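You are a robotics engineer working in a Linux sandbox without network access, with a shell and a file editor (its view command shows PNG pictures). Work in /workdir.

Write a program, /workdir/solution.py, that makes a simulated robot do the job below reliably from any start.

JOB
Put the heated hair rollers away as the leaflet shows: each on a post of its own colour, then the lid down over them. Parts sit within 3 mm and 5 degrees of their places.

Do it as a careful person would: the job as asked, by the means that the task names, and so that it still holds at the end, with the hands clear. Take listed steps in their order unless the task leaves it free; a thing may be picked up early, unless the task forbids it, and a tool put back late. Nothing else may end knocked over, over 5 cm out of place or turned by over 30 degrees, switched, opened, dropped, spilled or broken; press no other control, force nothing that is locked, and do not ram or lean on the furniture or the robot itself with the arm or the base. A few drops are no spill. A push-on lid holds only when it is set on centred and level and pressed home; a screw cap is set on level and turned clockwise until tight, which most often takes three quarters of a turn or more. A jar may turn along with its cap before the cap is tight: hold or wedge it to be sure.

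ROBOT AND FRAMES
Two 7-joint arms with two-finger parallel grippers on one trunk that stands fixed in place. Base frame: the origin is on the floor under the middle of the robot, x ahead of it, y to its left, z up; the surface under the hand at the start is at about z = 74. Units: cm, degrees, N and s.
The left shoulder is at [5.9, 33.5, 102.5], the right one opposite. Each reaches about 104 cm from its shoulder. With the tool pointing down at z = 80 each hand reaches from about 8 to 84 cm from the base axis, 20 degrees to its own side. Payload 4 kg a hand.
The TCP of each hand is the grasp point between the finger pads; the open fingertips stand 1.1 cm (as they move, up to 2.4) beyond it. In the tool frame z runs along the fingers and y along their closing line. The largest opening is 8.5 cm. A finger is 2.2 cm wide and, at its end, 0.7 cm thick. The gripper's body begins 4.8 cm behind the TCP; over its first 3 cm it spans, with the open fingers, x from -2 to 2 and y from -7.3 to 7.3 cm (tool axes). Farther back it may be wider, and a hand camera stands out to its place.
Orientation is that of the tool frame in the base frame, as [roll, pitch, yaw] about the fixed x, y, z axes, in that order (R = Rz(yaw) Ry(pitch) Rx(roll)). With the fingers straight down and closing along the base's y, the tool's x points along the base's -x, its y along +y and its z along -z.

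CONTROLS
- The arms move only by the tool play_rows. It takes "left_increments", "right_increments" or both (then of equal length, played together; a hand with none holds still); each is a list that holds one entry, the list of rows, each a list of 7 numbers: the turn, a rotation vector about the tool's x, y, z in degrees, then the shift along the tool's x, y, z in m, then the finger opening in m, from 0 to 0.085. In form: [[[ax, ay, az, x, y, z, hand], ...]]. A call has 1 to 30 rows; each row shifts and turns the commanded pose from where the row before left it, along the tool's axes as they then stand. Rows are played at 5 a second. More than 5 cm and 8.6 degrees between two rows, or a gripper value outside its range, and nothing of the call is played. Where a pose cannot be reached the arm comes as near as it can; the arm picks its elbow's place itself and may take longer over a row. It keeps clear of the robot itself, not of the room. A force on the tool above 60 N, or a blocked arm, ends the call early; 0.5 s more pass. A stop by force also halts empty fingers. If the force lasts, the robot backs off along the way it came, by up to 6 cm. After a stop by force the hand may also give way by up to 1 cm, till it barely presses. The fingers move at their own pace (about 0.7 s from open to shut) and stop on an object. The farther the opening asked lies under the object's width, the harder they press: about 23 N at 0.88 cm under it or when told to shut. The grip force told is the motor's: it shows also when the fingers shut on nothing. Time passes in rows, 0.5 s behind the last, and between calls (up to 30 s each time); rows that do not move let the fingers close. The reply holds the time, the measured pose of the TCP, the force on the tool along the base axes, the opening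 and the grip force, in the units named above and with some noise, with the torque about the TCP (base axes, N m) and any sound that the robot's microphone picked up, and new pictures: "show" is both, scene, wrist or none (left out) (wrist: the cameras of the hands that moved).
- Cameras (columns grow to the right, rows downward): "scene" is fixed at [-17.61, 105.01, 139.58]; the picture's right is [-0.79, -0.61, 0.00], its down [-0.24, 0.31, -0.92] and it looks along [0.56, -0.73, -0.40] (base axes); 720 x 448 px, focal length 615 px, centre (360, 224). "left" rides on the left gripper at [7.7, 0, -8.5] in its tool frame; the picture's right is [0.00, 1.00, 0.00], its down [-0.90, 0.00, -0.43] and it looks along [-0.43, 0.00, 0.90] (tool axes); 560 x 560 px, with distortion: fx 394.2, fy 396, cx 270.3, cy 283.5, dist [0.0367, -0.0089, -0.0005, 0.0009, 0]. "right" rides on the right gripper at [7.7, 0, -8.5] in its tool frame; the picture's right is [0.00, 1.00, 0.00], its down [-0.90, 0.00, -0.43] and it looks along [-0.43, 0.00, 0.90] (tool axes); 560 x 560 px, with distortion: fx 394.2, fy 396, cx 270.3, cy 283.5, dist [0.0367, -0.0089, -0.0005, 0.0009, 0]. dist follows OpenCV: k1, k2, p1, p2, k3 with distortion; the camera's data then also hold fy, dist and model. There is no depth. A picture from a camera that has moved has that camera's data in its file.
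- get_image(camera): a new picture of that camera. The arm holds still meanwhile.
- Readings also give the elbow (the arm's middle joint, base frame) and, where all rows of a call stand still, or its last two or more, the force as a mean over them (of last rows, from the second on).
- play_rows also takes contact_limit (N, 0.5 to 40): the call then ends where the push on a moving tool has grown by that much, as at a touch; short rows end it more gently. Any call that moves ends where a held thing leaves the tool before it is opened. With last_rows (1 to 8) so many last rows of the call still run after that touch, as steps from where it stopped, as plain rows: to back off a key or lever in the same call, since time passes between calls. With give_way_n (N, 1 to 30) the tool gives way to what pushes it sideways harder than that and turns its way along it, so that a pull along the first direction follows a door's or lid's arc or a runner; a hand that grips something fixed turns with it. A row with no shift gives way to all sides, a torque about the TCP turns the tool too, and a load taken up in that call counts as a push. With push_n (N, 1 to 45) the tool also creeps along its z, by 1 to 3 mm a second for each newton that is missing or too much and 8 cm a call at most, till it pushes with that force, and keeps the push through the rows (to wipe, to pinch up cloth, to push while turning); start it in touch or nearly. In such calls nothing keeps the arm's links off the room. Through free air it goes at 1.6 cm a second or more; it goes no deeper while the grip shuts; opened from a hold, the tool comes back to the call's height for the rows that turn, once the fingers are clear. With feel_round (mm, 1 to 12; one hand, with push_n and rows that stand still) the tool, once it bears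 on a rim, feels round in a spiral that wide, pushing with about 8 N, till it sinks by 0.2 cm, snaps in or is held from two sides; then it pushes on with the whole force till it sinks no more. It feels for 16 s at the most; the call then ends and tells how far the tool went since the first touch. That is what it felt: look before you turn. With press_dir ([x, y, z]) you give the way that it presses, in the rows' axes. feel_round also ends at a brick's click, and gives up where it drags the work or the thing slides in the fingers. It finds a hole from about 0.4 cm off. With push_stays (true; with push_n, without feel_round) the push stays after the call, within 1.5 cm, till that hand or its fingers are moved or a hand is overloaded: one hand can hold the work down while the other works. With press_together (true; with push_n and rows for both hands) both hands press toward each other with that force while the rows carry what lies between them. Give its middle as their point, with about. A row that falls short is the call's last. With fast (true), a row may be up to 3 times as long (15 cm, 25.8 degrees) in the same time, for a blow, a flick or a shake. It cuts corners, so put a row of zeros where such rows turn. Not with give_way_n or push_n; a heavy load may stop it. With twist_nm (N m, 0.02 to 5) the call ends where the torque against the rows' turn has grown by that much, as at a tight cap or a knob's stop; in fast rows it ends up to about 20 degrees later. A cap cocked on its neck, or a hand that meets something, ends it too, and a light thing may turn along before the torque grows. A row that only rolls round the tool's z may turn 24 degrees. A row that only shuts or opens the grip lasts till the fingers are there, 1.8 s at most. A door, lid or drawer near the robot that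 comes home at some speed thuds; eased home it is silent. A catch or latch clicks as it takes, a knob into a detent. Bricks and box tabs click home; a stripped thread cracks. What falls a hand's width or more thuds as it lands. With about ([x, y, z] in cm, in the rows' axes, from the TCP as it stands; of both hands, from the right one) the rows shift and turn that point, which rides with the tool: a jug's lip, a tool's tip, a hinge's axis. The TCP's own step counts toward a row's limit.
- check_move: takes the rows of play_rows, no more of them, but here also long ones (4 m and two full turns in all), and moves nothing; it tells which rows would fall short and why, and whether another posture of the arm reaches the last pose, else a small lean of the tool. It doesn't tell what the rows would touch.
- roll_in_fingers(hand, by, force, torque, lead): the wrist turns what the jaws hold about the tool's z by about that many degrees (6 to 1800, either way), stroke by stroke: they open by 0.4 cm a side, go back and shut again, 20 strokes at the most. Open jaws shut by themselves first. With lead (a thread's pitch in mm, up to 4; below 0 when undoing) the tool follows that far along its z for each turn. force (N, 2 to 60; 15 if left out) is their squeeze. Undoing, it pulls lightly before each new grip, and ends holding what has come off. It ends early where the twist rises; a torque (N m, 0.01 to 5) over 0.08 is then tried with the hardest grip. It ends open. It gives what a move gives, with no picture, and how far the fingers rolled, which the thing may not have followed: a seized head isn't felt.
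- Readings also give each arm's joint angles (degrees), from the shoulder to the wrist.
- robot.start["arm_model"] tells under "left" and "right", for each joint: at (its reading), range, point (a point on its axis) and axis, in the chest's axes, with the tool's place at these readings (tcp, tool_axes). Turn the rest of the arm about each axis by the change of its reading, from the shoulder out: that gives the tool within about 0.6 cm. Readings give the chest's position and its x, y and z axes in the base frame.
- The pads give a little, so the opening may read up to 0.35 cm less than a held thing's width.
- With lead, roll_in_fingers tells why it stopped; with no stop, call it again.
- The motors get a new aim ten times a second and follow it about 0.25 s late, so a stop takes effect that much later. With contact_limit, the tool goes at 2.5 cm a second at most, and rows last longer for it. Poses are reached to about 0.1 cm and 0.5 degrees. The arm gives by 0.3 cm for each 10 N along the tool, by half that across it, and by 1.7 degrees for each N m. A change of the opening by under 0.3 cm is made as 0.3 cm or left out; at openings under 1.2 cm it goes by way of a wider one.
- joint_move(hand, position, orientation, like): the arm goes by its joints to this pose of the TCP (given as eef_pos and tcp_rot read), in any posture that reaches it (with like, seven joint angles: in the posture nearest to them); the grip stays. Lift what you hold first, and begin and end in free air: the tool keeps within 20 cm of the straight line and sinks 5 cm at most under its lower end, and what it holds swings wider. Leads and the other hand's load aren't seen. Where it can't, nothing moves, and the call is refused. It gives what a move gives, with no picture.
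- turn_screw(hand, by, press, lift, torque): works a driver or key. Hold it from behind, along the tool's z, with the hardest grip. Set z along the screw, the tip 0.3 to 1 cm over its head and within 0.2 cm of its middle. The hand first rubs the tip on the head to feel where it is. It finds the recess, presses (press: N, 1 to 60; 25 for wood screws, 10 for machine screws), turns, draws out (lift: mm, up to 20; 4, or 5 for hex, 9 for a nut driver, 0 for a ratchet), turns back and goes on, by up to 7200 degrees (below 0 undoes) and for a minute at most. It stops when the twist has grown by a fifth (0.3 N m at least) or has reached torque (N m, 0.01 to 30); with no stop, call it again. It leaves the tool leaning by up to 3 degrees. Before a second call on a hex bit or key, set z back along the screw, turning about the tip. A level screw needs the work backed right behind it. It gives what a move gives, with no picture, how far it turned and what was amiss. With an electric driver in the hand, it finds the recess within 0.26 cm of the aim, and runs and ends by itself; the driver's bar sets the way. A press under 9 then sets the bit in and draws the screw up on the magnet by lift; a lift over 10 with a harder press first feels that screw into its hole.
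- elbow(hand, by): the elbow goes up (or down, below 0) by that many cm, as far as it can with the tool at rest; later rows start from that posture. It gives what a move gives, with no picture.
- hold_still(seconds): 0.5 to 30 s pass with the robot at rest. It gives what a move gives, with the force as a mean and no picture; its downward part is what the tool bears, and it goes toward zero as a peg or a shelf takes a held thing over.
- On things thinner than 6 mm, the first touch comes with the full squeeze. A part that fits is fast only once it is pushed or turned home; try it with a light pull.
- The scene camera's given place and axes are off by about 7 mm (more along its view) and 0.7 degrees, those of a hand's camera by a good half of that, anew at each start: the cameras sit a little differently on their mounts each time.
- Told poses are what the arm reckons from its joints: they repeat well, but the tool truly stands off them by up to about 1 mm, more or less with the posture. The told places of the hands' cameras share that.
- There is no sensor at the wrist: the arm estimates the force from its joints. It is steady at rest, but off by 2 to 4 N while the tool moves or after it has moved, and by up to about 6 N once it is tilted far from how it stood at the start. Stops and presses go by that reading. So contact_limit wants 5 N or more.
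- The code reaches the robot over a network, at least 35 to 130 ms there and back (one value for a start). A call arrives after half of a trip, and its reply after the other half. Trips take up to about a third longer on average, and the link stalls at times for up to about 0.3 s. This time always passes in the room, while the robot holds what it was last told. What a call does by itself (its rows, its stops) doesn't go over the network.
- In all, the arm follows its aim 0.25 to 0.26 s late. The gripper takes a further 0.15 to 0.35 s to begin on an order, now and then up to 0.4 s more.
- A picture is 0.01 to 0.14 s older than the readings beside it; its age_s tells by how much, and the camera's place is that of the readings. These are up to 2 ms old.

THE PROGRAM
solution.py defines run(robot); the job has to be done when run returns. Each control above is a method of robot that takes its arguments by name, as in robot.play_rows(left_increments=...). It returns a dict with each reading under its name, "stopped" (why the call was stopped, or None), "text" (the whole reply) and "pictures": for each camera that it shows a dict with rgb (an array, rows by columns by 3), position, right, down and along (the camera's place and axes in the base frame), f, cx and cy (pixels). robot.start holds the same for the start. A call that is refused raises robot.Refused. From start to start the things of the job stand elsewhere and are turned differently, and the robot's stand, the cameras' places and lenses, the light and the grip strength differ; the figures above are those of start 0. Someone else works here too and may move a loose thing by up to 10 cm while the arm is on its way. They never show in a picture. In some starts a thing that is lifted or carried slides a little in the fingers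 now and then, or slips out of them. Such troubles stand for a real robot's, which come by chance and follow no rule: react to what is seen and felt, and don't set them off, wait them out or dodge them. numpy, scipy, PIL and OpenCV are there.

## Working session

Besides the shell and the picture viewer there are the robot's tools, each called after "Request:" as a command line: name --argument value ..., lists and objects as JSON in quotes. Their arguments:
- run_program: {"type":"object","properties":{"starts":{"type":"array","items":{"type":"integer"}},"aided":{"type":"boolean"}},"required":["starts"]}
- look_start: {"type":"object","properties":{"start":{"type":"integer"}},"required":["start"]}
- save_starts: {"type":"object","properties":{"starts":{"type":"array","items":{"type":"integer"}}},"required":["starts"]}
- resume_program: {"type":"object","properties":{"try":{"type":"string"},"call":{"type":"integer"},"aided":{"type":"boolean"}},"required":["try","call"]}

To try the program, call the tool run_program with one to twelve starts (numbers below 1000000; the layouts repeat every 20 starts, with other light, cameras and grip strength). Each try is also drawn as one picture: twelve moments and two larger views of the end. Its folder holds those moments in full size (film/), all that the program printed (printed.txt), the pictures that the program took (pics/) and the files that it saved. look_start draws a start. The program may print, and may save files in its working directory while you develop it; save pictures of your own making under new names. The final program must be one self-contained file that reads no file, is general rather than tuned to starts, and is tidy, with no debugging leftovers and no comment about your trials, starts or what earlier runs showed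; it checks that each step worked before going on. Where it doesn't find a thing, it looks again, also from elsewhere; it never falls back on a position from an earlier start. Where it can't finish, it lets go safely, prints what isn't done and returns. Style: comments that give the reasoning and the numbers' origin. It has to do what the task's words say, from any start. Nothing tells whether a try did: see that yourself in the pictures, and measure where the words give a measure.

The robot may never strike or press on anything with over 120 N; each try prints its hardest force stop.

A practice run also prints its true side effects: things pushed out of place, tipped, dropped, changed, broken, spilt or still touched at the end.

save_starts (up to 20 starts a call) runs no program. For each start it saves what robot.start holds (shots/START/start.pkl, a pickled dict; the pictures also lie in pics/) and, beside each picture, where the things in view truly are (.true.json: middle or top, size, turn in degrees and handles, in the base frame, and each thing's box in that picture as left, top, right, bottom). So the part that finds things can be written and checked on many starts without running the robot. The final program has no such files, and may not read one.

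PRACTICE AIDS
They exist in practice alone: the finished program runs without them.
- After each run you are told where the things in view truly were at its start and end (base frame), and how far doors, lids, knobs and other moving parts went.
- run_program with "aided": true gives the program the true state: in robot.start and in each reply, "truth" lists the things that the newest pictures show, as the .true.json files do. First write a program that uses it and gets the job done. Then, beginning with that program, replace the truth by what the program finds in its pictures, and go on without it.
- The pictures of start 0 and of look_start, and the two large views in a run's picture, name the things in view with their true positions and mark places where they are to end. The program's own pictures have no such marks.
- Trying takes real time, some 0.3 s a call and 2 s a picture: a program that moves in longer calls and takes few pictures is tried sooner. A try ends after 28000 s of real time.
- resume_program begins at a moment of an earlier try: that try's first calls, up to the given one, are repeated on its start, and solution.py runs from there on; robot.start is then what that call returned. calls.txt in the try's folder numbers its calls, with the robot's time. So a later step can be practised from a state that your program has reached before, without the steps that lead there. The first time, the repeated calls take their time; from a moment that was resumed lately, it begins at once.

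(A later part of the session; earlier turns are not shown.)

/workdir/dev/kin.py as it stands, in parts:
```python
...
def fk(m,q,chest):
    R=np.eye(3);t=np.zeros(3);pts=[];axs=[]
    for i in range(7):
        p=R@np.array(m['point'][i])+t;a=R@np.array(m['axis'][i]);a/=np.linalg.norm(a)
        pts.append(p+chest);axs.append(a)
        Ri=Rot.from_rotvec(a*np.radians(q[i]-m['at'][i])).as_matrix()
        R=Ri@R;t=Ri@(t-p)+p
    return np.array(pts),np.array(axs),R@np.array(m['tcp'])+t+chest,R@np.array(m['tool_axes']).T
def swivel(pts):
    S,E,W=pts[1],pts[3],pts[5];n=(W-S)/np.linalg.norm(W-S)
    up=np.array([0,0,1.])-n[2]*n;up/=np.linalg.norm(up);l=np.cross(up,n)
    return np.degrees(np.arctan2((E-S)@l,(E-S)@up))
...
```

```bash
cd /workdir; cat > dev/t1.py <<'EOF'
import sys,re;sys.path.insert(0,'dev')
from kin import *
st=pickle.load(open('shots/0/start.pkl','rb'));ch=np.array(st['chest position'])
print(pickle.load(open('runs/002_start0/shots.pkl','rb'))[0][2].keys())
for l in open('runs/002_start0/printed.txt'):
    if l.startswith('go '):
        h=l.split()[1];q=eval(re.search(r'J (\[.*?\])',l).group(1));e=np.array(re.search(r'-> \[(.*?)\]',l).group(1).split(),float)
        pts,ax,p,R=fk(st['arm_model'][h],q,ch)
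        print(h,e,p-e,'sw %.1f'%swivel(pts),q)
for s in range(20):
    st=pickle.load(open(f'shots/{s}/start.pkl','rb'))
    print(s,[ (round(swivel(fk(st['arm_model'][h],st[h+'_joint angles'],ch)[0])),st[h+'_joint angles']) for h in ['left','right']])
EOF
python3 dev/t1.py
```

```text
dict_keys(['stopped', 'text', 'taken', 'truth', 'pictures'])
left [ 61.99  10.02 107.94] [-0.03  0.   -0.02] sw 6.0 [24.0, 17.5, -16.3, 105.9, 79.5, 35.3, 81.7]
left [ 72.05  19.82 104.07] [-0.05 -0.07 -0.04] sw 12.5 [0.7, 27.7, -23.6, 91.5, 55.0, 28.2, 120.5]
left [ 72.03   2.22 104.1 ] [-0.01 -0.01 -0.08] sw 14.6 [23.0, 37.3, -21.4, 74.2, 58.0, 45.2, 110.2]
left [54.95 10.04 97.98] [-0.02  0.04  0.  ] sw 26.4 [5.5, 39.3, -38.3, 70.5, 24.1, 77.6, 137.6]
left [54.98  9.87 87.95] [ 0.03 -0.   -0.02] sw 26.7 [5.7, 45.6, -36.1, 78.9, 27.4, 64.6, 134.6]
left [50.03 15.05 91.94] [ 0.01 -0.03  0.06] sw 13.8 [4.7, 23.6, -31.5, 110.8, 39.5, 37.6, 118.4]
left [45.89 14.94 82.1 ] [-0.01  0.03 -0.04] sw 9.1 [39.5, 44.2, -11.2, 144.8, 132.6, 61.3, -1.1]
left [46.06 15.18 94.88] [ 0.02  0.01 -0.01] sw 10.7 [3.9, 16.4, -33.2, 114.1, 32.5, 39.4, 122.2]
left [57.86 38.66 97.92] [-0.01  0.03 -0.02] sw 22.6 [-25.1, 36.5, -34.3, 74.0, 20.1, 76.0, 171.2]
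left [60.08 38.51 91.96] [-0.02 -0.   -0.05] sw 12.3 [-15.5, 38.8, -17.4, 76.7, 12.1, 65.9, 111.6]
left [41.99 38.67 95.09] [ 0.01 -0.02  0.04] sw 13.6 [-76.1, 11.6, -71.4, 126.0, 17.2, 31.2, 173.8]
left [41.18 38.66 90.34] [-0.01 -0.01  0.  ] sw 8.5 [-55.7, 10.2, -42.6, 145.0, 19.7, -4.6, 175.5]
left [ 44.96  38.61 104.98] [ 0.02 -0.03  0.03] sw 26.6 [-52.8, 22.8, -63.4, 90.6, 20.4, 79.2, 167.3]
right [ 45.44 -27.83  95.03] [ 0.01 -0.04 -0.  ] sw -41.7 [-38.1, 37.0, -73.7, 103.1, 40.0, 70.0, 130.4]
right [ 37.11 -23.86  83.56] [-0.02  0.06  0.01] sw -26.0 [-15.9, 28.9, -54.6, 145.0, 96.8, 34.8, 57.3]
right [ 40.49 -23.73  84.77] [-0.02 -0.01 -0.02] sw -32.8 [-26.5, 34.7, -61.4, 127.2, 59.1, 41.4, 104.1]
right [ 43.13 -24.1   85.29] [ 0.02 -0.02 -0.  ] sw -34.6 [-27.5, 36.7, -61.6, 122.5, 57.5, 44.3, 108.8]
right [ 45.14 -23.86  86.39] [0.01 0.06 0.  ] sw -33.0 [-26.7, 35.3, -60.2, 120.4, 56.7, 43.5, 117.5]
right [ 49.81 -24.56  88.44] [-0.04  0.04 -0.  ] sw -31.9 [-25.0, 35.4, -56.9, 111.8, 51.6, 47.3, 126.2]
right [ 71.4  -29.93  86.  ] [-0.01 -0.02  0.03] sw -22.3 [4.2, 62.2, -23.3, 44.4, 39.7, 84.1, 66.0]
right [ 59.99 -20.06 100.  ] [-0.01 -0.04 -0.02] sw -41.2 [-10.5, 45.5, -54.8, 63.6, 36.0, 86.7, 143.7]
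right [ 59.98 -20.03 100.  ] [ 0.    0.04 -0.01] sw -41.3 [-10.5, 45.7, -54.8, 63.2, 35.6, 86.9, 143.4]
right [ 60.02 -19.92  99.99] [ 0.01 -0.02 -0.02] sw -41.1 [-10.2, 45.6, -54.6, 63.3, 35.9, 86.8, 143.1]
right [ 59.97 -19.97 100.01] [-0.05 -0.01 -0.05] sw -41.5 [-10.1, 46.0, -54.7, 62.6, 35.7, 87.7, 144.0]
right [ 59.99 -20.04 110.02] [ 0.01 -0.01  0.01] sw -18.8 [17.4, 29.5, -33.8, 83.2, 66.4, 84.7, 71.2]
0 [(25, [-11.7, 28.2, -46.5, 76.9, 20.2, 83.2, 146.3]), (-51, [-43.0, 38.8, -85.6, 92.2, 38.9, 85.5, 135.1])]
1 [(-35, [36.7, 31.9, 64.6, 84.7, -29.0, 81.3, -151.4]), (-24, [-4.8, 31.2, -42.0, 77.0, 20.6, 79.3, 143.4])]
2 [(23, [-4.0, 31.0, -40.1, 77.9, 19.8, 78.2, 144.0]), (-43, [-35.1, 33.6, -76.1, 84.5, 32.6, 86.9, 139.6])]
3 [(12, [-3.3, 14.6, -35.3, 80.6, 8.4, 87.4, 148.5]), (-35, [-26.6, 31.4, -64.1, 84.5, 28.3, 81.6, 141.9])]
4 [(8, [-0.7, 11.7, -27.6, 82.5, 5.3, 87.2, 153.2]), (-31, [-18.8, 31.4, -54.9, 84.6, 25.9, 77.4, 142.2])]
5 [(10, [21.0, 23.5, -19.5, 72.2, 7.7, 85.7, 140.5]), (25, [29.7, 22.9, 57.1, 87.2, -19.4, 80.3, -151.5])]
6 [(8, [-10.0, 16.4, -23.1, 89.1, 6.6, 75.9, 166.2]), (-11, [13.0, 19.6, -24.2, 74.3, 7.9, 87.8, 143.8])]
7 [(20, [6.1, 32.6, -32.1, 70.4, 16.8, 81.5, 143.5]), (-42, [-43.3, 30.4, -80.5, 83.5, 30.0, 90.7, 144.8])]
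8 [(31, [-35.8, 26.8, -64.8, 89.3, 24.4, 79.6, 149.0]), (-28, [-16.9, 28.2, -52.2, 77.9, 22.0, 84.3, 146.0])]
9 [(27, [-15.8, 24.3, -60.5, 86.5, 21.2, 81.6, 134.3]), (-16, [-14.1, 14.9, -47.3, 82.2, 10.9, 87.5, 147.3])]
10 [(29, [-10.3, 33.0, -49.0, 80.6, 24.8, 77.6, 140.6]), (-38, [-30.0, 33.3, -68.1, 87.8, 31.2, 80.0, 139.7])]
11 [(31, [-16.3, 30.6, -54.7, 77.9, 24.7, 83.9, 142.7]), (-14, [0.0, 18.4, -35.5, 85.5, 10.7, 79.5, 143.9])]
12 [(23, [-2.9, 30.3, -39.3, 74.6, 18.8, 81.6, 144.8]), (-28, [-33.0, 20.4, -73.5, 85.6, 19.6, 88.3, 140.0])]
13 [(11, [-10.0, 19.3, -26.2, 90.6, 8.7, 72.3, 162.2]), (-23, [-10.3, 28.5, -42.3, 82.7, 19.4, 76.2, 146.9])]
14 [(24, [-5.8, 30.2, -42.2, 76.3, 20.0, 80.9, 144.5]), (-21, [-28.9, 16.3, -64.0, 84.5, 14.6, 88.1, 145.5])]
15 [(10, [19.5, 23.0, -20.2, 75.1, 7.8, 83.2, 140.8]), (34, [42.7, 28.7, 68.7, 91.8, -27.2, 78.3, -150.8])]
16 [(6, [-8.5, 13.3, -17.7, 86.7, 4.1, 80.6, 170.6]), (-14, [5.3, 18.8, -32.2, 76.8, 9.9, 87.2, 143.4])]
17 [(8, [-2.2, 11.8, -29.5, 83.8, 5.8, 85.8, 152.8]), (-26, [-8.5, 31.1, -45.8, 78.3, 22.2, 79.7, 143.0])]
18 [(10, [20.9, 23.0, -19.6, 67.8, 7.5, 90.5, 141.0]), (-48, [-44.0, 35.3, -84.8, 88.5, 35.2, 88.1, 139.2])]
19 [(20, [6.7, 33.5, -32.3, 70.9, 17.4, 80.4, 142.5]), (-29, [-30.7, 21.6, -72.1, 87.5, 20.5, 85.8, 138.4])]
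```

```bash
cd /workdir; cat > dev/base.py <<'EOF'
import numpy as np, pickle, cv2
from scipy.spatial.transform import Rotation as Rot
np.set_printoptions(precision=2,suppress=True,linewidth=200)
DOWN=np.diag([-1.,1.,-1.])
def Rz(d): return Rot.from_euler('z',d,degrees=True).as_matrix()
def Ry(d): return Rot.from_euler('y',d,degrees=True).as_matrix()
def tool(yaw=0,tilt=0):
    return Rz(yaw)@Ry(-tilt)@DOWN
def fk(m,q,chest):
    R=np.eye(3);t=np.zeros(3);pts=[];axs=[]
    for i in range(7):
        p=R@np.array(m['point'][i])+t;a=R@np.array(m['axis'][i]);a/=np.linalg.norm(a)
        pts.append(p+chest);axs.append(a)
        Ri=Rot.from_rotvec(a*np.radians(q[i]-m['at'][i])).as_matrix()
        R=Ri@R;t=Ri@(t-p)+p
    return np.array(pts),np.array(axs),R@np.array(m['tcp'])+t+chest,R@np.array(m['tool_axes']).T
def swivel(pts):
    S,E,W=pts[1],pts[3],pts[5];n=(W-S)/np.linalg.norm(W-S)
    up=np.array([0,0,1.])-n[2]*n;up/=np.linalg.norm(up);l=np.cross(up,n)
    return np.degrees(np.arctan2((E-S)@l,(E-S)@up))
class B:
    def __init__(s,robot):
        s.r=robot; s.last=robot.start; s.open={'left':0.085,'right':0.085}; s.shots=[]; s.log=[]
        s.cmd={h:s.pose(h) for h in s.open}; s.ch=np.array(robot.start['chest position'])
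    def pose(s,h):
        return np.array(s.last[h+'_eef_pos'],float), Rot.from_euler('xyz',s.last[h+'_tcp_rot'],degrees=True).as_matrix()
    def rows(s,h,p1,R1,step=4.0,ang=8.0,op=None):
        p0,R0=s.cmd[h]; p1=np.array(p1,float)
        rv=Rot.from_matrix(R0.T@R1).as_rotvec()
        n=int(max(1,np.ceil(np.linalg.norm(p1-p0)/step),np.ceil(np.degrees(np.linalg.norm(rv))/ang)))
        out=[]
        if op is not None: s.open[h]=op
        for i in range(n):
            Ri=R0@Rot.from_rotvec(rv*i/n).as_matrix()
            out.append(list(np.degrees(rv/n))+list(Ri.T@(p1-p0)/n/100)+[s.open[h]])
        return [[float(x) for x in r] for r in out]
    def show(s,h,tag):
        q,Q=s.pose(h);p,R=s.cmd[h];J=s.last[h+'_joint angles']
        print(tag,h,np.round(p,1),'err',q-p,np.degrees(Rot.from_matrix(Q@R.T).as_rotvec()),'t',s.last['time'],'F',s.last[h+'_wrist_force'],'op',s.last[h+'_opening'],'sw %.1f'%swivel(fk(s.r.start['arm_model'][h],J,s.ch)[0]),J,s.last['stopped'] or '')
        extra=[l for l in s.last['text'].split('\n') if not l.startswith(('left_','right_','time','chest','truth')) and 'allow a turn' not in l]
        if extra: print('    TEXT',extra)
        s.log.append((tag,h,p,R,J))
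    def go(s,h,p,R,step=4.0,ang=8.0,op=None,**kw):
        rows=s.rows(h,p,R,step,ang,op); s.cmd[h]=(np.array(p,float),R)
        for i in range(0,len(rows),30):
            s.last=s.r.play_rows(**{h+'_increments':[rows[i:i+30]]},**kw)
            if s.last['stopped']: break
        s.show(h,'go')
        if s.last['stopped']: s.cmd[h]=s.pose(h)
        return s.last
    def still(s,h,t=0.5):
        s.last=s.r.hold_still(seconds=t); s.show(h,'still')
    def pic(s,c,tag=''):
        r=s.r.get_image(camera=c)
        s.shots.append((tag,c,r['pictures'][c],{k:v for k,v in s.last.items() if k not in('pictures','text','truth')},dict(s.cmd)))
        return r
    def save(s):
        pickle.dump(s.shots,open('shots.pkl','wb'));pickle.dump(s.log,open('log.pkl','wb'))
EOF
cat dev/base.py > solution.py; cat >> solution.py <<'EOF'
def run(robot):
    b=B(robot)
    b.go('right',[40,-30,105],tool(0,0))
    H=np.array([58.5,0,0])
    for d,yaw,t in [([0,0,96],0,0),([-3,2,90],0,10),([0,0,94],-45,0),([0,0,94],-90,0),([0,0,94],-135,0),([0,0,94],-170,0),([0,0,94],-90,15),([0,0,92],-30,25),([0,0,94],20,0),([0,0,98],0,-20)]:
        b.go('left',H+d,tool(yaw,t)); 
        if yaw in(0,-90): b.still('left')
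        b.pic('left','heater')
    b.go('left',[45,35,105],tool(0,0))
    for d,yaw,t in [([0,0,96],0,0),([-3,-2,90],0,10),([0,0,94],45,0),([0,0,94],90,0),([0,0,94],135,0),([0,0,94],170,0),([0,0,94],90,15),([0,0,92],30,25),([0,0,94],-20,0),([0,0,98],0,-20)]:
        b.go('right',H+d,tool(yaw,t)); 
        if yaw in(0,90): b.still('right')
        b.pic('right','heater')
    b.go('right',[45,-20,100],tool(0,0))
    b.last=robot.elbow(hand='right',by=5); b.show('right','elbow')
    b.still('right')
    b.go('right',[70,-20,95],tool(0,0))
    b.go('right',[50,0,95],tool(0,0))
    b.go('right',[45,-30,95],tool(0,0))
    b.go('right',[45,-20,100],tool(0,0))
    J=list(b.last['right_joint angles'])
    b.last=robot.joint_move(hand='right',position=[45,-20,100],orientation=[180,0,180],like=[45,30,50,90,-20,70,-170]); b.show('right','jm')
    b.still('right')
    b.go('right',[70,-20,95],tool(0,0))
    b.go('right',[50,0,95],tool(0,0))
    b.go('right',[45,-30,95],tool(0,0))
    b.go('right',[45,-20,100],tool(90,0))
    # the left camera looks at the right gripper from the side
    b.go('right',[50,-12,98],tool(0,0))
    b.go('right',[50,-12,98],tool(90,0))
    b.go('left',[50,12,103],tool(-90,0))
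    b.go('left',[50,8,103],tool(-90,60))
    for op in [0.085,0.05,0.038,0.023,0.0]:
        b.go('right',[50,-12,98],tool(90,0),op=op);b.still('right',1.0);b.pic('left','grip%g'%op)
    b.go('right',[50,-12,98],tool(0,0),op=0.03);b.pic('left','gripside')
    b.go('right',[50,-18,90],tool(0,0),op=0.03);b.pic('left','gripside')
    b.go('left',[50,20,103],tool(-90,60));b.pic('left','gripside')
    b.go('right',[50,-18,90],tool(90,0),op=0.03);b.pic('left','gripside')
    b.save()
EOF
```

```text
(no output)
```

Request:
run_program --starts '[15]'

```text
start 15: the program crashed; ended at 69 s after 60 calls; force stops 0; side effects: none; picture: runs/003_start15/film.png
truly, at the start (base frame, cm): roller heater middle [58.5, 0.0, 79.4], turned -90.0 degrees; large purple roller middle [57.7, -16.4, 78.1], turned -34.0 degrees; large purple roller middle [53.5, -23.7, 78.1], turned 159.0 degrees; large purple roller middle [68.7, -25.6, 78.1], turned 171.0 degrees; large purple roller middle [71.6, -19.7, 78.1], turned 163.0 degrees; medium pink roller middle [44.5, -9.2, 77.1], turned 118.0 degrees; medium pink roller middle [51.2, -36.6, 77.1], turned 69.0 degrees; medium pink roller middle [64.4, -38.1, 75.5], turned 180.0 degrees; medium pink roller middle [70.5, -36.8, 77.1], turned 168.0 degrees; small teal roller middle [41.8, -19.1, 77.1], turned 90.0 degrees; small teal roller middle [44.0, -13.6, 77.1], turned -177.0 degrees; small teal roller middle [83.9, -28.6, 75.1], turned -85.0 degrees; small teal roller middle [73.7, -4.4, 78.1], turned 145.0 degrees; small teal roller middle [75.6, -28.5, 78.1], turned 177.0 degrees; clear roller lid middle [65.1, 28.8, 80.3], turned 177.0 degrees; roller board middle [64.0, 0.0, 74.5], turned -90.0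 degrees
truly, at the end (base frame, cm): roller heater middle [58.5, 0.0, 79.4], turned -90.0 degrees; large purple roller middle [57.7, -16.4, 78.1], turned -34.0 degrees; large purple roller middle [53.5, -23.7, 78.1], turned 159.0 degrees; large purple roller middle [68.7, -25.6, 78.1], turned 171.0 degrees; large purple roller middle [71.6, -19.7, 78.1], turned 163.0 degrees; medium pink roller middle [44.5, -9.2, 77.1], turned 118.0 degrees; medium pink roller middle [51.2, -36.6, 77.1], turned 69.0 degrees; medium pink roller middle [64.4, -38.1, 75.5], turned 180.0 degrees; medium pink roller middle [70.5, -36.8, 77.1], turned 168.0 degrees; small teal roller middle [41.8, -19.1, 77.1], turned 90.0 degrees; small teal roller middle [44.0, -13.6, 77.1], turned -177.0 degrees; small teal roller middle [83.9, -28.6, 75.1], turned -85.0 degrees; small teal roller middle [73.7, -4.4, 78.1], turned 145.0 degrees; small teal roller middle [75.6, -28.5, 78.1], turned 177.0 degrees; clear roller lid middle [65.1, 28.8, 80.3], turned 177.0 degrees
1.6, -25.5, 59.9, -105.5] 
elbow right [ 45. -20. 100.] err [-18.77 -27.32   1.29] [  0.21 -22.17  -6.7 ] t 55.8 F [3.1, 0.4, -1.1] op 8.51 sw 8.3 [105.7, 18.1, 175.0, 131.5, -25.5, 60.0, -105.7] 
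    TEXT ['right hand out of reach, approached as far as the arm can: row 1']
still right [ 45. -20. 100.] err [-18.77 -27.31   1.29] [  0.21 -22.17  -6.7 ] t 56.9 F [3.0, 0.6, -1.0] op 8.51 sw 8.3 [105.7, 18.1, 175.0, 131.5, -25.5, 60.0, -105.7] 
go right [ 70. -20.  95.] err [-18.93 -30.29  11.14] [  0.21 -22.17  -6.7 ] t 59.6 F [4.0, -1.3, -0.9] op 8.51 sw -8.9 [115.0, -11.8, 137.4, 98.1, 0.0, 52.4, -162.3] 
go right [50.  0. 95.] err [-11.08 -33.74   5.93] [  1.89 -21.98  -6.96] t 61.6 F [2.5, -6.9, 2.2] op 8.51 sw 20.4 [119.3, 16.1, 140.3, 127.5, -25.3, 46.7, -152.2] 
    TEXT ['right hand out of reach, approached as far as the arm can: row 7 (row 7: the arm would meet the other arm; short by 3.4 cm and 0.0 degrees)']
go right [ 45. -30.  95.] err [-14.1  -28.56   2.64] [ -2.07 -19.39  -0.83] t 64.3 F [0.9, -0.5, -1.3] op 8.51 sw -0.1 [85.2, -2.9, 147.4, 121.9, -20.2, 46.3, -105.5] stopped in row 8 (right hand): the arm was blocked (hand on something outside); the commanded pose is now the measured one
    TEXT ['stops so far: 1', 'stopped in row 8 (right hand): the arm was blocked (hand on something outside); the commanded pose is now the measured one']
go right [ 45. -20. 100.] err [ -3.6  -10.94   0.57] [ 5.65 -6.63 -0.47] t 68.9 F [-0.9, -19.4, -1.7] op 8.51 sw 5.8 [46.7, 5.0, 53.3, 111.8, -12.0, 59.7, -168.5] 
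    TEXT ['right hand out of reach, approached as far as the arm can: row 9 (row 9: the arm would meet the other arm; short by 3.6 cm and 2.0 degrees)', 'stops so far: 1']
Traceback (most recent call last):
  File "solution.py", line 80, in run
    b.last=robot.joint_move(hand='right',position=[45,-20,100],orientation=[180,0,180],like=[45,30,50,90,-20,70,-170]); b.show('right','jm')
           ~~~~~~~~~~~~~~~~^^^^^^^^^^^^^^^^^^^^^^^^^^^^^^^^^^^^^^^^^^^^^^^^^^^^^^^^^^^^^^^^^^^^^^^^^^^^^^^^^^^^^^^^^^^
Refused: it found no way there; nothing moved
```

```bash
cd /workdir; cut -c1-260 runs/003_start15/printed.txt | head -64
```

```text
go right [ 40. -30. 105.] err [-0.05 -0.02  0.02] [-0.  -0.3 -0.1] t 1.2 F [0.3, 0.1, -1.0] op 8.51 sw 18.1 [73.1, 12.1, 82.4, 102.3, -12.5, 76.1, -167.9] 
go left [58.5  0.  96. ] err [ 0.05 -0.04 -0.03] [ 0.1  0.1 -0. ] t 2.8 F [0.0, -0.6, 0.1] op 8.51 sw 15.4 [25.4, 48.7, -17.7, 49.5, 13.3, 83.5, 141.1] 
still left [58.5  0.  96. ] err [ 0.04  0.02 -0.03] [ 0.  -0.1  0. ] t 4.0 F [-0.6, -0.3, -0.9] op 8.51 sw 15.4 [25.2, 48.4, -17.8, 50.1, 13.3, 83.0, 141.1] 
go left [55.5  2.  90. ] err [-0.02 -0.01  0.04] [-0.2  -0.1   0.27] t 5.3 F [0.1, -1.1, -0.1] op 8.51 sw 17.2 [21.4, 41.0, -24.3, 79.2, 26.5, 56.9, 127.0] 
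still left [55.5  2.  90. ] err [ 0.   -0.04 -0.01] [-0.2  -0.    0.27] t 6.4 F [0.3, -0.3, 1.2] op 8.51 sw 17.2 [21.5, 41.1, -24.2, 79.1, 26.4, 57.0, 127.1] 
go left [58.5  0.  94. ] err [-0.02  0.03 -0.05] [-0.07  0.21 -0.2 ] t 8.4 F [-0.4, -0.2, -0.4] op 8.51 sw 37.7 [16.2, 54.2, -44.2, 51.7, 34.3, 84.8, 175.7] 
go left [58.5  0.  94. ] err [-0.02  0.07 -0.02] [-0.15  0.17 29.7 ] t 10.5 F [0.5, -0.7, -0.8] op 8.51 sw 105.4 [11.8, 78.1, -110.8, 51.7, 93.1, 113.5, 175.2] 
    TEXT ['left hand out of reach, approached as far as the arm can: row 3 (row 3: joint 7 at its end (1 is at the shoulder); short by 0.0 cm and 7.0 degrees)']
still left [58.5  0.  94. ] err [-0.04  0.05 -0.01] [-0.03  0.1  29.7 ] t 11.6 F [0.5, -0.6, -0.7] op 8.51 sw 105.2 [11.8, 78.0, -110.6, 51.6, 93.0, 113.5, 175.2] 
go left [58.5  0.  94. ] err [-0.04  0.05 -0.01] [ 0.01  0.11 74.7 ] t 12.5 F [0.6, -0.7, -0.8] op 8.51 sw 105.2 [11.8, 78.0, -110.6, 51.6, 93.0, 113.5, 175.2] 
    TEXT ['left hand out of reach, approached as far as the arm can: row 1 (row 1: joint 7 at its end (1 is at the shoulder); short by 0.0 cm and 8.0 degrees)']
go left [58.5  0.  94. ] err [-0.04  0.05 -0.01] [  0.05   0.11 109.7 ] t 13.4 F [0.7, -0.7, -0.8] op 8.51 sw 105.2 [11.8, 78.0, -110.6, 51.6, 93.0, 113.5, 175.2] 
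    TEXT ['left hand out of reach, approached as far as the arm can: row 1 (row 1: joint 7 at its end (1 is at the shoulder); short by 0.0 cm and 7.0 degrees)']
go left [58.5  0.  94. ] err [-0.03  0.04 -0.09] [  0.09  -0.07 109.83] t 16.3 F [-0.3, -1.0, -0.2] op 8.51 sw 78.0 [9.7, 67.4, -88.2, 66.3, 83.6, 99.0, 85.3] 
still left [58.5  0.  94. ] err [-0.03  0.02 -0.06] [  0.18  -0.13 109.65] t 17.4 F [-0.3, -1.1, -0.3] op 8.51 sw 78.0 [9.8, 67.4, -88.2, 66.2, 83.5, 99.0, 85.5] 
go left [58.5  0.  92. ] err [-0.06  0.01 -0.03] [  0.15  -0.06 109.64] t 19.9 F [0.1, -1.6, 0.5] op 8.51 sw 58.3 [30.0, 69.1, -60.9, 33.6, 72.2, 111.1, 45.0] 
go left [58.5  0.  94. ] err [ 0.01 -0.02  0.04] [  0.14   0.08 109.9 ] t 22.2 F [0.7, -0.4, -0.1] op 8.51 sw 63.7 [10.9, 62.7, -71.6, 51.2, 57.5, 94.0, -8.6] 
go left [58.5  0.  98. ] err [-0.02 -0.01 -0.02] [ -0.03   0.16 109.57] t 23.8 F [-0.1, 1.5, -0.4] op 8.51 sw 71.1 [-6.8, 60.6, -85.3, 71.4, 58.5, 75.2, 5.9] 
still left [58.5  0.  98. ] err [ 0.   -0.   -0.07] [  0.13   0.18 109.63] t 24.9 F [-0.2, 1.4, -0.5] op 8.51 sw 71.1 [-6.8, 60.6, -85.3, 71.3, 58.5, 75.3, 5.9] 
go left [ 45.  35. 105.] err [ -8.6  -55.1   -1.35] [  0.39   7.46 118.13] t 27.6 F [32.1, 35.9, -10.8] op 8.51 sw 64.6 [37.3, 56.2, -74.3, 44.7, 51.2, 99.2, -20.5] 
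    TEXT ['left hand out of reach, approached as far as the arm can: row 9 (row 9: the arm would meet the other arm; short by 0.4 cm and 0.0 degrees)']
go right [58.5  0.  96. ] err [-19.29 -32.4    8.62] [ 4.17 -3.1   2.81] t 28.4 F [-31.4, -36.9, 11.5] op 8.51 sw 6.2 [76.8, 3.5, 85.6, 106.3, -8.5, 71.3, -165.8] 
    TEXT ['right hand out of reach, approached as far as the arm can: row 1 (row 1: the arm would meet the other arm; short by 3.6 cm and 0.0 degrees)']
still right [58.5  0.  96. ] err [-19.3  -32.31   8.59] [ 4.27 -3.1   2.72] t 29.5 F [-31.7, -37.2, 11.5] op 8.51 sw 6.2 [76.9, 3.5, 85.7, 106.4, -8.7, 71.2, -165.9] 
go right [55.5 -2.  90. ] err [-16.25 -30.04  11.76] [5.05 2.28 0.38] t 31.4 F [-10.2, -24.7, 5.5] op 8.51 sw 7.2 [102.7, 4.1, 113.5, 114.2, -11.6, 61.1, -164.4] 
    TEXT ['right hand out of reach, approached as far as the arm can: row 2 (row 2: the arm would meet the other arm; short by 3.4 cm and 5.0 degrees)']
still right [55.5 -2.  90. ] err [-16.26 -30.03  11.76] [5.05 2.28 0.38] t 32.5 F [-9.2, -24.6, 5.8] op 8.51 sw 7.2 [102.8, 4.1, 113.5, 114.2, -11.6, 61.2, -164.4] 
go right [58.5  0.  94. ] err [-16.72 -29.08  11.6 ] [-0.14  4.95 -0.11] t 34.8 F [1.1, -2.2, -2.9] op 8.51 sw -23.9 [133.0, -20.1, 111.4, 94.0, 17.1, 83.6, -158.9] 
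go right [58.5  0.  94. ] err [-17.01 -27.98  11.64] [-2.52  4.15 -2.29] t 36.9 F [-3.5, 24.2, -5.1] op 8.51 sw -33.9 [132.0, -25.8, 99.3, 94.6, 25.2, 86.7, -127.9] 
still right [58.5  0.  94. ] err [-17.02 -28.02  11.64] [-2.62  4.15 -2.2 ] t 38.0 F [-3.0, 24.8, -6.0] op 8.51 sw -33.8 [132.0, -25.7, 99.3, 94.6, 25.2, 86.7, -127.8] 
go right [58.5  0.  94. ] err [-16.76 -29.05  11.62] [0.22 4.88 0.  ] t 39.9 F [2.1, -1.3, 0.1] op 8.51 sw -53.4 [129.0, -37.9, 84.7, 94.1, 34.1, 93.3, -90.7] 
go right [58.5  0.  94. ] err [-16.7  -29.06  11.64] [-0.33  5.03 -0.05] t 41.6 F [3.9, 0.3, -2.2] op 8.51 sw -66.3 [132.0, -45.7, 76.7, 93.8, 40.6, 100.0, -64.7] 
go right [58.5  0.  94. ] err [-16.7  -29.28  11.68] [0.36 5.02 0.06] t 44.5 F [2.0, -4.3, -0.6] op 8.51 sw -46.5 [116.3, -34.2, 90.3, 95.5, 18.4, 82.3, -118.0] 
still right [58.5  0.  94. ] err [-16.7  -29.26  11.69] [0.35 5.02 0.16] t 45.6 F [1.8, -4.0, -0.3] op 8.51 sw -46.6 [116.3, -34.3, 90.3, 95.5, 18.4, 82.3, -117.9] 
go right [58.5  0.  92. ] err [-16.96 -29.61  11.55] [2.81 5.34 0.38] t 48.0 F [5.0, -14.0, -3.5] op 8.51 sw -21.9 [75.3, -16.1, 70.6, 116.9, 1.5, 51.0, -154.5] 
go right [58.5  0.  94. ] err [-16.87 -29.96  10.88] [ 5.61 -5.18 14.6 ] t 49.9 F [0.9, -21.0, -11.2] op 8.51 sw 11.7 [65.8, 7.9, 75.9, 103.8, -15.3, 71.6, -171.1] 
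    TEXT ['right hand out of reach, approached as far as the arm can: row 6 (row 6: the arm would meet the other arm; short by 0.3 cm and 7.0 degrees)']
go right [58.5  0.  98. ] err [-16.87 -29.98   6.85] [  5.34 -23.97  -6.34] t 50.8 F [0.3, -21.5, -12.4] op 8.51 sw 11.7 [65.8, 7.9, 75.9, 103.8, -15.3, 71.6, -171.0] 
    TEXT ['right hand out of reach, approached as far as the arm can: row 1 (row 1: the arm would meet the other arm; short by 1.0 cm and 7.0 degrees)']
still right [58.5  0.  98. ] err [-16.87 -29.98   6.84] [  5.34 -24.07  -6.34] t 51.9 F [0.2, -21.3, -12.4] op 8.51 sw 11.7 [65.9, 7.9, 76.0, 103.8, -15.2, 71.5, -171.1] 
go right [ 45. -20. 100.] err [-18.8  -27.29   1.29] [  0.12 -22.26  -6.62] t 54.9 F [2.5, 1.3, -1.4] op 8.51 sw 8.3 [105.7, 18.3, 175.1, 131.6, -25.5, 59.9, -105.5] 
elbow right [ 45. -20. 100.] err [-18.77 -27.32   1.29] [  0.21 -22.17  -6.7 ] t 55.8 F [3.1, 0.4, -1.1] op 8.51 sw 8.3 [105.7, 18.1, 175.0, 131.5, -25.5, 60.0, -105.7] 
    TEXT ['right hand out of reach, approached as far as the arm can: row 1']
still right [ 45. -20. 100.] err [-18.77 -27.31   1.29] [  0.21 -22.17  -6.7 ] t 56.9 F [3.0, 0.6, -1.0] op 8.51 sw 8.3 [105.7, 18.1, 175.0, 131.5, -25.5, 60.0, -105.7] 
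go right [ 70. -20.  95.] err [-18.93 -30.29  11.14] [  0.21 -22.17  -6.7 ] t 59.6 F [4.0, -1.3, -0.9] op 8.51 sw -8.9 [115.0, -11.8, 137.4, 98.1, 0.0, 52.4, -162.3] 
go right [50.  0. 95.] err [-11.08 -33.74   5.93] [  1.89 -21.98  -6.96] t 61.6 F [2.5, -6.9, 2.2] op 8.51 sw 20.4 [119.3, 16.1, 140.3, 127.5, -25.3, 46.7, -152.2] 
    TEXT ['right hand out of reach, approached as far as the arm can: row 7 (row 7: the arm would meet the other arm; short by 3.4 cm and 0.0 degrees)']
go right [ 45. -30.  95.] err [-14.1  -28.56   2.64] [ -2.07 -19.39  -0.83] t 64.3 F [0.9, -0.5, -1.3] op 8.51 sw -0.1 [85.2, -2.9, 147.4, 121.9, -20.2, 46.3, -105.5] stopped in row 8 (right hand): the arm was blocked (hand on something outside); the commanded
    TEXT ['stops so far: 1', 'stopped in row 8 (right hand): the arm was blocked (hand on something outside); the commanded pose is now the measured one']
go right [ 45. -20. 100.] err [ -3.6  -10.94   0.57] [ 5.65 -6.63 -0.47] t 68.9 F [-0.9, -19.4, -1.7] op 8.51 sw 5.8 [46.7, 5.0, 53.3, 111.8, -12.0, 59.7, -168.5] 
    TEXT ['right hand out of reach, approached as far as the arm can: row 9 (row 9: the arm would meet the other arm; short by 3.6 cm and 2.0 degrees)', 'stops so far: 1']
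Traceback (most recent call last):
  File "solution.py", line 80, in run
    b.last=robot.joint_move(hand='right',position=[45,-20,100],orientation=[180,0,180],like=[45,30,50,90,-20,70,-170]); b.show('right','jm')
           ~~~~~~~~~~~~~~~~^^^^^^^^^^^^^^^^^^^^^^^^^^^^^^^^^^^^^^^^^^^^^^^^^^^^^^^^^^^^^^^^^^^^^^^^^^^^^^^^^^^^^^^^^^^
```

```bash
cd /workdir; cat > dev/arm.py <<'EOF'
def turns(axis, deg):
    """Rotation matrices about one unit axis, for an array of angles in degrees."""
    a = np.radians(np.asarray(deg, float))[..., None, None]
    k = np.cross(np.eye(3), axis)
    return np.eye(3) + np.sin(a) * k + (1 - np.cos(a)) * (k @ k)
def unit(v):
    return v / np.linalg.norm(v, axis=-1, keepdims=True)
X,Y,Z=np.eye(3)
class Arm:
    def __init__(self, start, hand):
        model = start["arm_model"][hand]
        self.points = np.array(model["point"]) + start["chest position"]
        self.axes = unit(np.array(model["axis"]))
        self.tcp = np.array(model["tcp"]) + start["chest position"]
        self.tool = np.array(model["tool_axes"]).T
        self.low, self.high = np.array(model["range"]).T
        joints, axes, tcp, tool = self.forward(-np.array([model["at"]]))
        self.points, self.axes, self.tcp, self.tool = joints[0], axes[0], tcp[0], tool[0]
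        self.shoulder = np.append(self.points[0, :2], self.points[1, 2])
        self.upper, self.fore, self.hand = np.diff([*self.points[[1, 3, 5], 2], self.tcp[2]])
        self.signs = np.round(self.axes[:, 1] + self.axes[:, 2])
    def forward(self, q):
        R, t = np.broadcast_to(np.eye(3), (len(q), 3, 3)), np.zeros((len(q), 3))
        joints, axes = [], []
        for point, axis, angle in zip(self.points, self.axes, q.T):
            joints.append(R @ point + t)
            axes.append(R @ axis)
            R = R @ turns(axis, angle)
            t = joints[-1] - R @ point
        return np.stack(joints, 1), np.stack(axes, 1), R @ self.tcp + t, R @ self.tool
    def postures(self, p, R, swivels):
        span = p - self.hand * R[:, 2] - self.shoulder
        d = np.linalg.norm(span)
        if not self.upper - self.fore < d < self.upper + self.fore:
            return np.zeros((0, 7))
        n = span / d
        along = (d * d + self.upper ** 2 - self.fore ** 2) / (2 * d)
        upper = along * n + np.sqrt(self.upper ** 2 - along ** 2) * (turns(n, -np.asarray(swivels)) @ unit(Z - n[2] * n))
        q1 = np.degrees(np.arctan2(upper[:, 1], upper[:, 0]))
        q2 = np.degrees(np.arccos(upper[:, 2] / self.upper))
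        A = turns(Z, q1) @ turns(Y, q2)
        fore = np.einsum("nji,nj->ni", A, span - upper)
        q3 = np.degrees(np.arctan2(fore[:, 1], fore[:, 0]))
        q4 = np.degrees(np.arccos(fore[:, 2] / self.fore))
        W = (A @ turns(Z, q3) @ turns(Y, q4)).transpose(0, 2, 1) @ R @ self.tool.T
        q5 = np.degrees(np.arctan2(W[:, 1, 2], W[:, 0, 2]))
        q6 = np.degrees(np.arccos(np.clip(W[:, 2, 2], -1, 1)))
        q7 = np.degrees(np.arctan2(W[:, 2, 1], -W[:, 2, 0]))
        q = np.vstack([np.stack([q1, q2, q3, q4, q5, q6, q7], 1), np.stack([q1, q2, q3, q4, q5 + 180, -q6, q7 + 180], 1)])
        return (q * self.signs + 180) % 360 - 180
    def follow(self, q, p, R, steps=2):
        for _ in range(steps):
            joints, axes, tcp, tool = self.forward(q)
            J = np.concatenate([np.cross(axes, tcp[:, None] - joints) / 30, axes], 2)
            e = np.hstack([(p - tcp) / 30, Rot.from_matrix(R @ tool.transpose(0, 2, 1)).as_rotvec()])
            q = q + np.degrees(J @ np.linalg.solve(J.transpose(0, 2, 1) @ J + 1e-4 * np.eye(6), e[..., None]))[..., 0]
        return q
EOF
cat >> dev/base.py <<'EOF'
    def jm(s,h,p,R,sw,op=None):
        a=s.arm[h];p=np.array(p,float);q0=np.array(s.last[h+'_joint angles'])
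        sws=np.arange(-50,51,5.);q=a.postures(p,R,sws);q=a.follow(q,p,R);sws=np.r_[sws,sws]
        ok=np.all((q>a.low+12)&(q<a.high-12),1)
        if not ok.any(): print('no posture',p);return None
        c=np.abs(sws-sw)+0.1*np.abs(q-q0).sum(1)+1e5*~ok;qq=q[c.argmin()]
        path=a.forward(np.linspace(q0,qq,20))[2]
        t0=s.last['time']
        try: s.last=s.r.joint_move(hand=h,position=[float(x) for x in p],orientation=[float(x) for x in Rot.from_matrix(R).as_euler('xyz',degrees=True)],like=[float(x) for x in qq])
        except s.r.Refused as e: print('refused',e,q0,qq);return None
        s.cmd[h]=(p,R);s.show(h,'jm');print('      dq',np.array(s.last[h+'_joint angles'])-qq,'maxtravel %.0f dt %.1f sink %.1f'%(np.abs(qq-q0).max(),s.last['time']-t0,min(path[0,2],path[-1,2])-path[:,2].min()))
        return s.last
EOF
python3 - <<'EOF'
s=open('/workdir/dev/base.py').read()
s=s.replace("class B:",open('/workdir/dev/arm.py').read()+"class B:")
s=s.replace("s.ch=np.array(robot.start['chest position'])","s.ch=np.array(robot.start['chest position']); s.arm={h:Arm(robot.start,h) for h in s.open}")
s=s.replace("            if s.last['stopped']: break\n        s.show(h,'go')\n        if s.last['stopped']: s.cmd[h]=s.pose(h)","            if s.last['stopped'] or 'out of reach' in s.last['text']: break\n        s.show(h,'go')\n        if s.last['stopped'] or 'out of reach' in s.last['text']: s.cmd[h]=s.pose(h)")
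open('/workdir/dev/base.py','w').write(s)
EOF
cat > dev/t2.py <<'EOF'
import sys,re;sys.path.insert(0,'dev')
from base import *
st=pickle.load(open('shots/0/start.pkl','rb'))
A={h:Arm(st,h) for h in['left','right']}
for h,a in A.items():
    p=np.array(st[h+'_eef_pos']);q=a.postures(p,DOWN,[25 if h=='left' else -51]);print(q,a.follow(q,p,DOWN),st[h+'_joint angles'],a.forward(q)[2]-p,a.forward(a.follow(q,p,DOWN))[2]-p)
prev={h:np.array([st[h+'_joint angles']]) for h in A}
for l in open('runs/002_start0/printed.txt'):
    if l.startswith('go '):
        h=l.split()[1];q=np.array([eval(re.search(r'J (\[.*?\])',l).group(1))]);a=A[h]
        _,_,p0,R0=a.forward(prev[h]);_,_,p1,R1=a.forward(q);rv=Rot.from_matrix(R0[0].T@R1[0]).as_rotvec();qq=prev[h]
        for t in np.linspace(0,1,30)[1:]: qq=a.follow(qq,p0[0]+(p1[0]-p0[0])*t,R0[0]@Rot.from_rotvec(rv*t).as_matrix())
        print(h,q[0],'pred err',(qq-q)[0]);prev[h]=q
EOF
python3 dev/t2.py
```

```text
[[ -13.18   27.24  -48.3    78.04   20.11   83.47  145.85]
 [ -13.18   27.24  -48.3    78.04 -159.89  -83.47  -34.15]] [[ -12.38   28.59  -47.82   76.86   20.91   83.5   145.79]
 [ -12.32   28.56  -47.84   76.9  -159.11  -83.49  -34.29]] [-11.7, 28.2, -46.5, 76.9, 20.2, 83.2, 146.3] [[-0.91  0.09  0.44]
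 [-0.87  0.15  0.43]] [[-0.  0. -0.]
 [-0.  0. -0.]]
[[ -45.38   37.95  -88.63   93.7    38.03   86.23  134.17]
 [ -45.38   37.95  -88.63   93.7  -141.97  -86.23  -45.83]] [[ -42.94   39.51  -86.41   92.13   39.52   86.08  134.35]
 [ -42.93   39.46  -86.45   92.19 -140.53  -86.05  -45.71]] [-43.0, 38.8, -85.6, 92.2, 38.9, 85.5, 135.1] [[-1.54 -0.06  0.78]
 [-1.49 -0.11  0.77]] [[-0. -0.  0.]
 [-0. -0.  0.]]
left [ 24.   17.5 -16.3 105.9  79.5  35.3  81.7] pred err [ -8.61   1.43 -11.42  -0.29   2.88   3.89  -1.06]
left [  0.7  27.7 -23.6  91.5  55.   28.2 120.5] pred err [-0.28  0.07 -0.44 -0.01  0.35  0.16 -0.24]
left [ 23.   37.3 -21.4  74.2  58.   45.2 110.2] pred err [-0.01  0.   -0.03 -0.    0.02  0.01 -0.01]
left [  5.5  39.3 -38.3  70.5  24.1  77.6 137.6] pred err [-0.1   0.06 -0.23 -0.    0.15  0.05 -0.11]
left [  5.7  45.6 -36.1  78.9  27.4  64.6 134.6] pred err [ 0.05 -0.03  0.11  0.   -0.08 -0.03  0.06]
left [  4.7  23.6 -31.5 110.8  39.5  37.6 118.4] pred err [ 0.11 -0.03  0.15  0.   -0.1  -0.04  0.09]
left [ 39.5  44.2 -11.2 144.8 132.6  61.3  -1.1] pred err [-3.67  0.79 -5.   -0.14 -1.62  2.68  2.67]
left [  3.9  16.4 -33.2 114.1  32.5  39.4 122.2] pred err [ 9.37 -1.66 11.91  0.3  -5.79 -1.88  5.41]
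left [-25.1  36.5 -34.3  74.   20.1  76.  171.2] pred err [ 0.26 -0.12  0.53  0.01 -0.33 -0.08  0.25]
left [-15.5  38.8 -17.4  76.7  12.1  65.9 111.6] pred err [ 0.26 -0.07  0.49  0.01 -0.34 -0.05  0.25]
left [-76.1  11.6 -71.4 126.   17.2  31.2 173.8] pred err [ 23.18  -6.45  28.7    0.43 -17.25  -1.13  17.24]
left [-55.7  10.2 -42.6 145.   19.7  -4.6 175.5] pred err [ 1.59 -0.31  1.88  0.03  5.91 -0.18 -5.92]
left [-52.8  22.8 -63.4  90.6  20.4  79.2 167.3] pred err [ 0.45 -0.39  0.96  0.01 -0.52 -0.18  0.53]
right [-38.1  37.  -73.7 103.1  40.   70.  130.4] pred err [-1.32  4.35 -6.04 -0.04  4.63  3.85 -4.69]
right [-15.9  28.9 -54.6 145.   96.8  34.8  57.3] pred err [ 0.96 -0.72  1.57  0.02  0.26 -1.11 -0.19]
right [-26.5  34.7 -61.4 127.2  59.1  41.4 104.1] pred err [-0.41  0.49 -0.82 -0.01  0.56  0.61 -0.57]
right [-27.5  36.7 -61.6 122.5  57.5  44.3 108.8] pred err [-0.05  0.07 -0.11 -0.    0.08  0.08 -0.08]
right [-26.7  35.3 -60.2 120.4  56.7  43.5 117.5] pred err [-1.49  1.84 -3.12 -0.04  2.29  2.25 -2.11]
right [-25.   35.4 -56.9 111.8  51.6  47.3 126.2] pred err [-1.8   1.97 -3.73 -0.05  2.84  2.32 -2.43]
right [  4.2  62.2 -23.3  44.4  39.7  84.1  66. ] pred err [-0.36  0.18 -1.23 -0.03  1.05  0.31 -0.37]
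right [-10.5  45.5 -54.8  63.6  36.   86.7 143.7] pred err [ 0.1  -0.12  0.34  0.01 -0.25 -0.1   0.15]
right [-10.5  45.7 -54.8  63.2  35.6  86.9 143.4] pred err [-0.    0.   -0.01 -0.    0.01  0.   -0.01]
right [-10.2  45.6 -54.6  63.3  35.9  86.8 143.1] pred err [-0.  0. -0. -0.  0.  0. -0.]
right [-10.1  46.  -54.7  62.6  35.7  87.7 144. ] pred err [-0.01  0.01 -0.02 -0.    0.02  0.01 -0.01]
right [ 17.4  29.5 -33.8  83.2  66.4  84.7  71.2] pred err [ 0.35 -0.13  0.62  0.01 -0.27 -0.26  0.12]
```

```bash
cd /workdir; cat dev/base.py > solution.py; cat >> solution.py <<'EOF'
def run(robot):
    b=B(robot)
    try: go(b)
    finally: b.save()
def go(b):
    b.jm('right',[38,-38,108],tool(-40,0),0)
    H=np.array([58.5,0,0])
    for d,yaw,t in [([0,0,96],0,0),([-3,2,91],0,10),([0,0,94],45,0),([0,0,94],90,0),([0,0,94],135,0),([0,0,94],180,0),([0,0,94],180,-15),([0,0,94],225,0),([0,0,94],270,0),([0,0,94],270,20),([0,0,98],0,-10)]:
        if b.jm('left',H+d,tool(yaw,t),10): b.pic('left','heater')
    b.jm('left',[40,40,108],tool(40,0),0)
    for d,yaw,t in [([0,0,96],0,0),([-3,-2,91],0,10),([0,0,94],-45,0),([0,0,94],-90,0),([0,0,94],-135,0),([0,0,94],180,0),([0,0,94],180,-15),([0,0,94],-225,0),([0,0,94],-270,0),([0,0,94],-270,20),([0,0,98],0,-10)]:
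        if b.jm('right',H+d,tool(yaw,t),-10): b.pic('right','heater')
    b.jm('right',[50,-12,98],tool(-90,0),0)
    b.jm('left',[50,12,103],tool(-90,40),0)
    b.go('left',[50,6,99],tool(-90,64))
    for op in [0.085,0.05,0.038,0.023,0.0]:
        b.go('right',[50,-12,98],tool(-90,0),op=op);b.still('right',1.0);b.pic('left','grip%g'%op);b.pic('right','grip%g'%op)
    b.jm('right',[50,-12,98],tool(180,0),0);b.go('right',[50,-12,98],tool(180,0),op=0.03);b.pic('left','gripside')
    b.go('right',[50,-20,90],tool(180,0),op=0.03);b.pic('left','gripside')
    b.go('left',[50,14,108],tool(-90,64));b.pic('left','gripside')
    b.jm('right',[50,-20,90],tool(-90,0),0);b.pic('left','gripside')
    b.jm('left',[40,40,108],tool(40,0),0)
    b.jm('right',[62,-36,84],tool(-90,20),10,);b.go('right',[62,-36,84],tool(-90,20),op=0.085);b.pic('right','lying')
    b.jm('right',[62,-30,95],tool(-90,0),10,)
    b.jm('right',[76,-28.6,87],tool(0,30),25);b.pic('right','lying')
    b.jm('right',[78,-28.6,84],tool(0,30),25);b.pic('right','lying')
EOF
```

```text
(no output)
```

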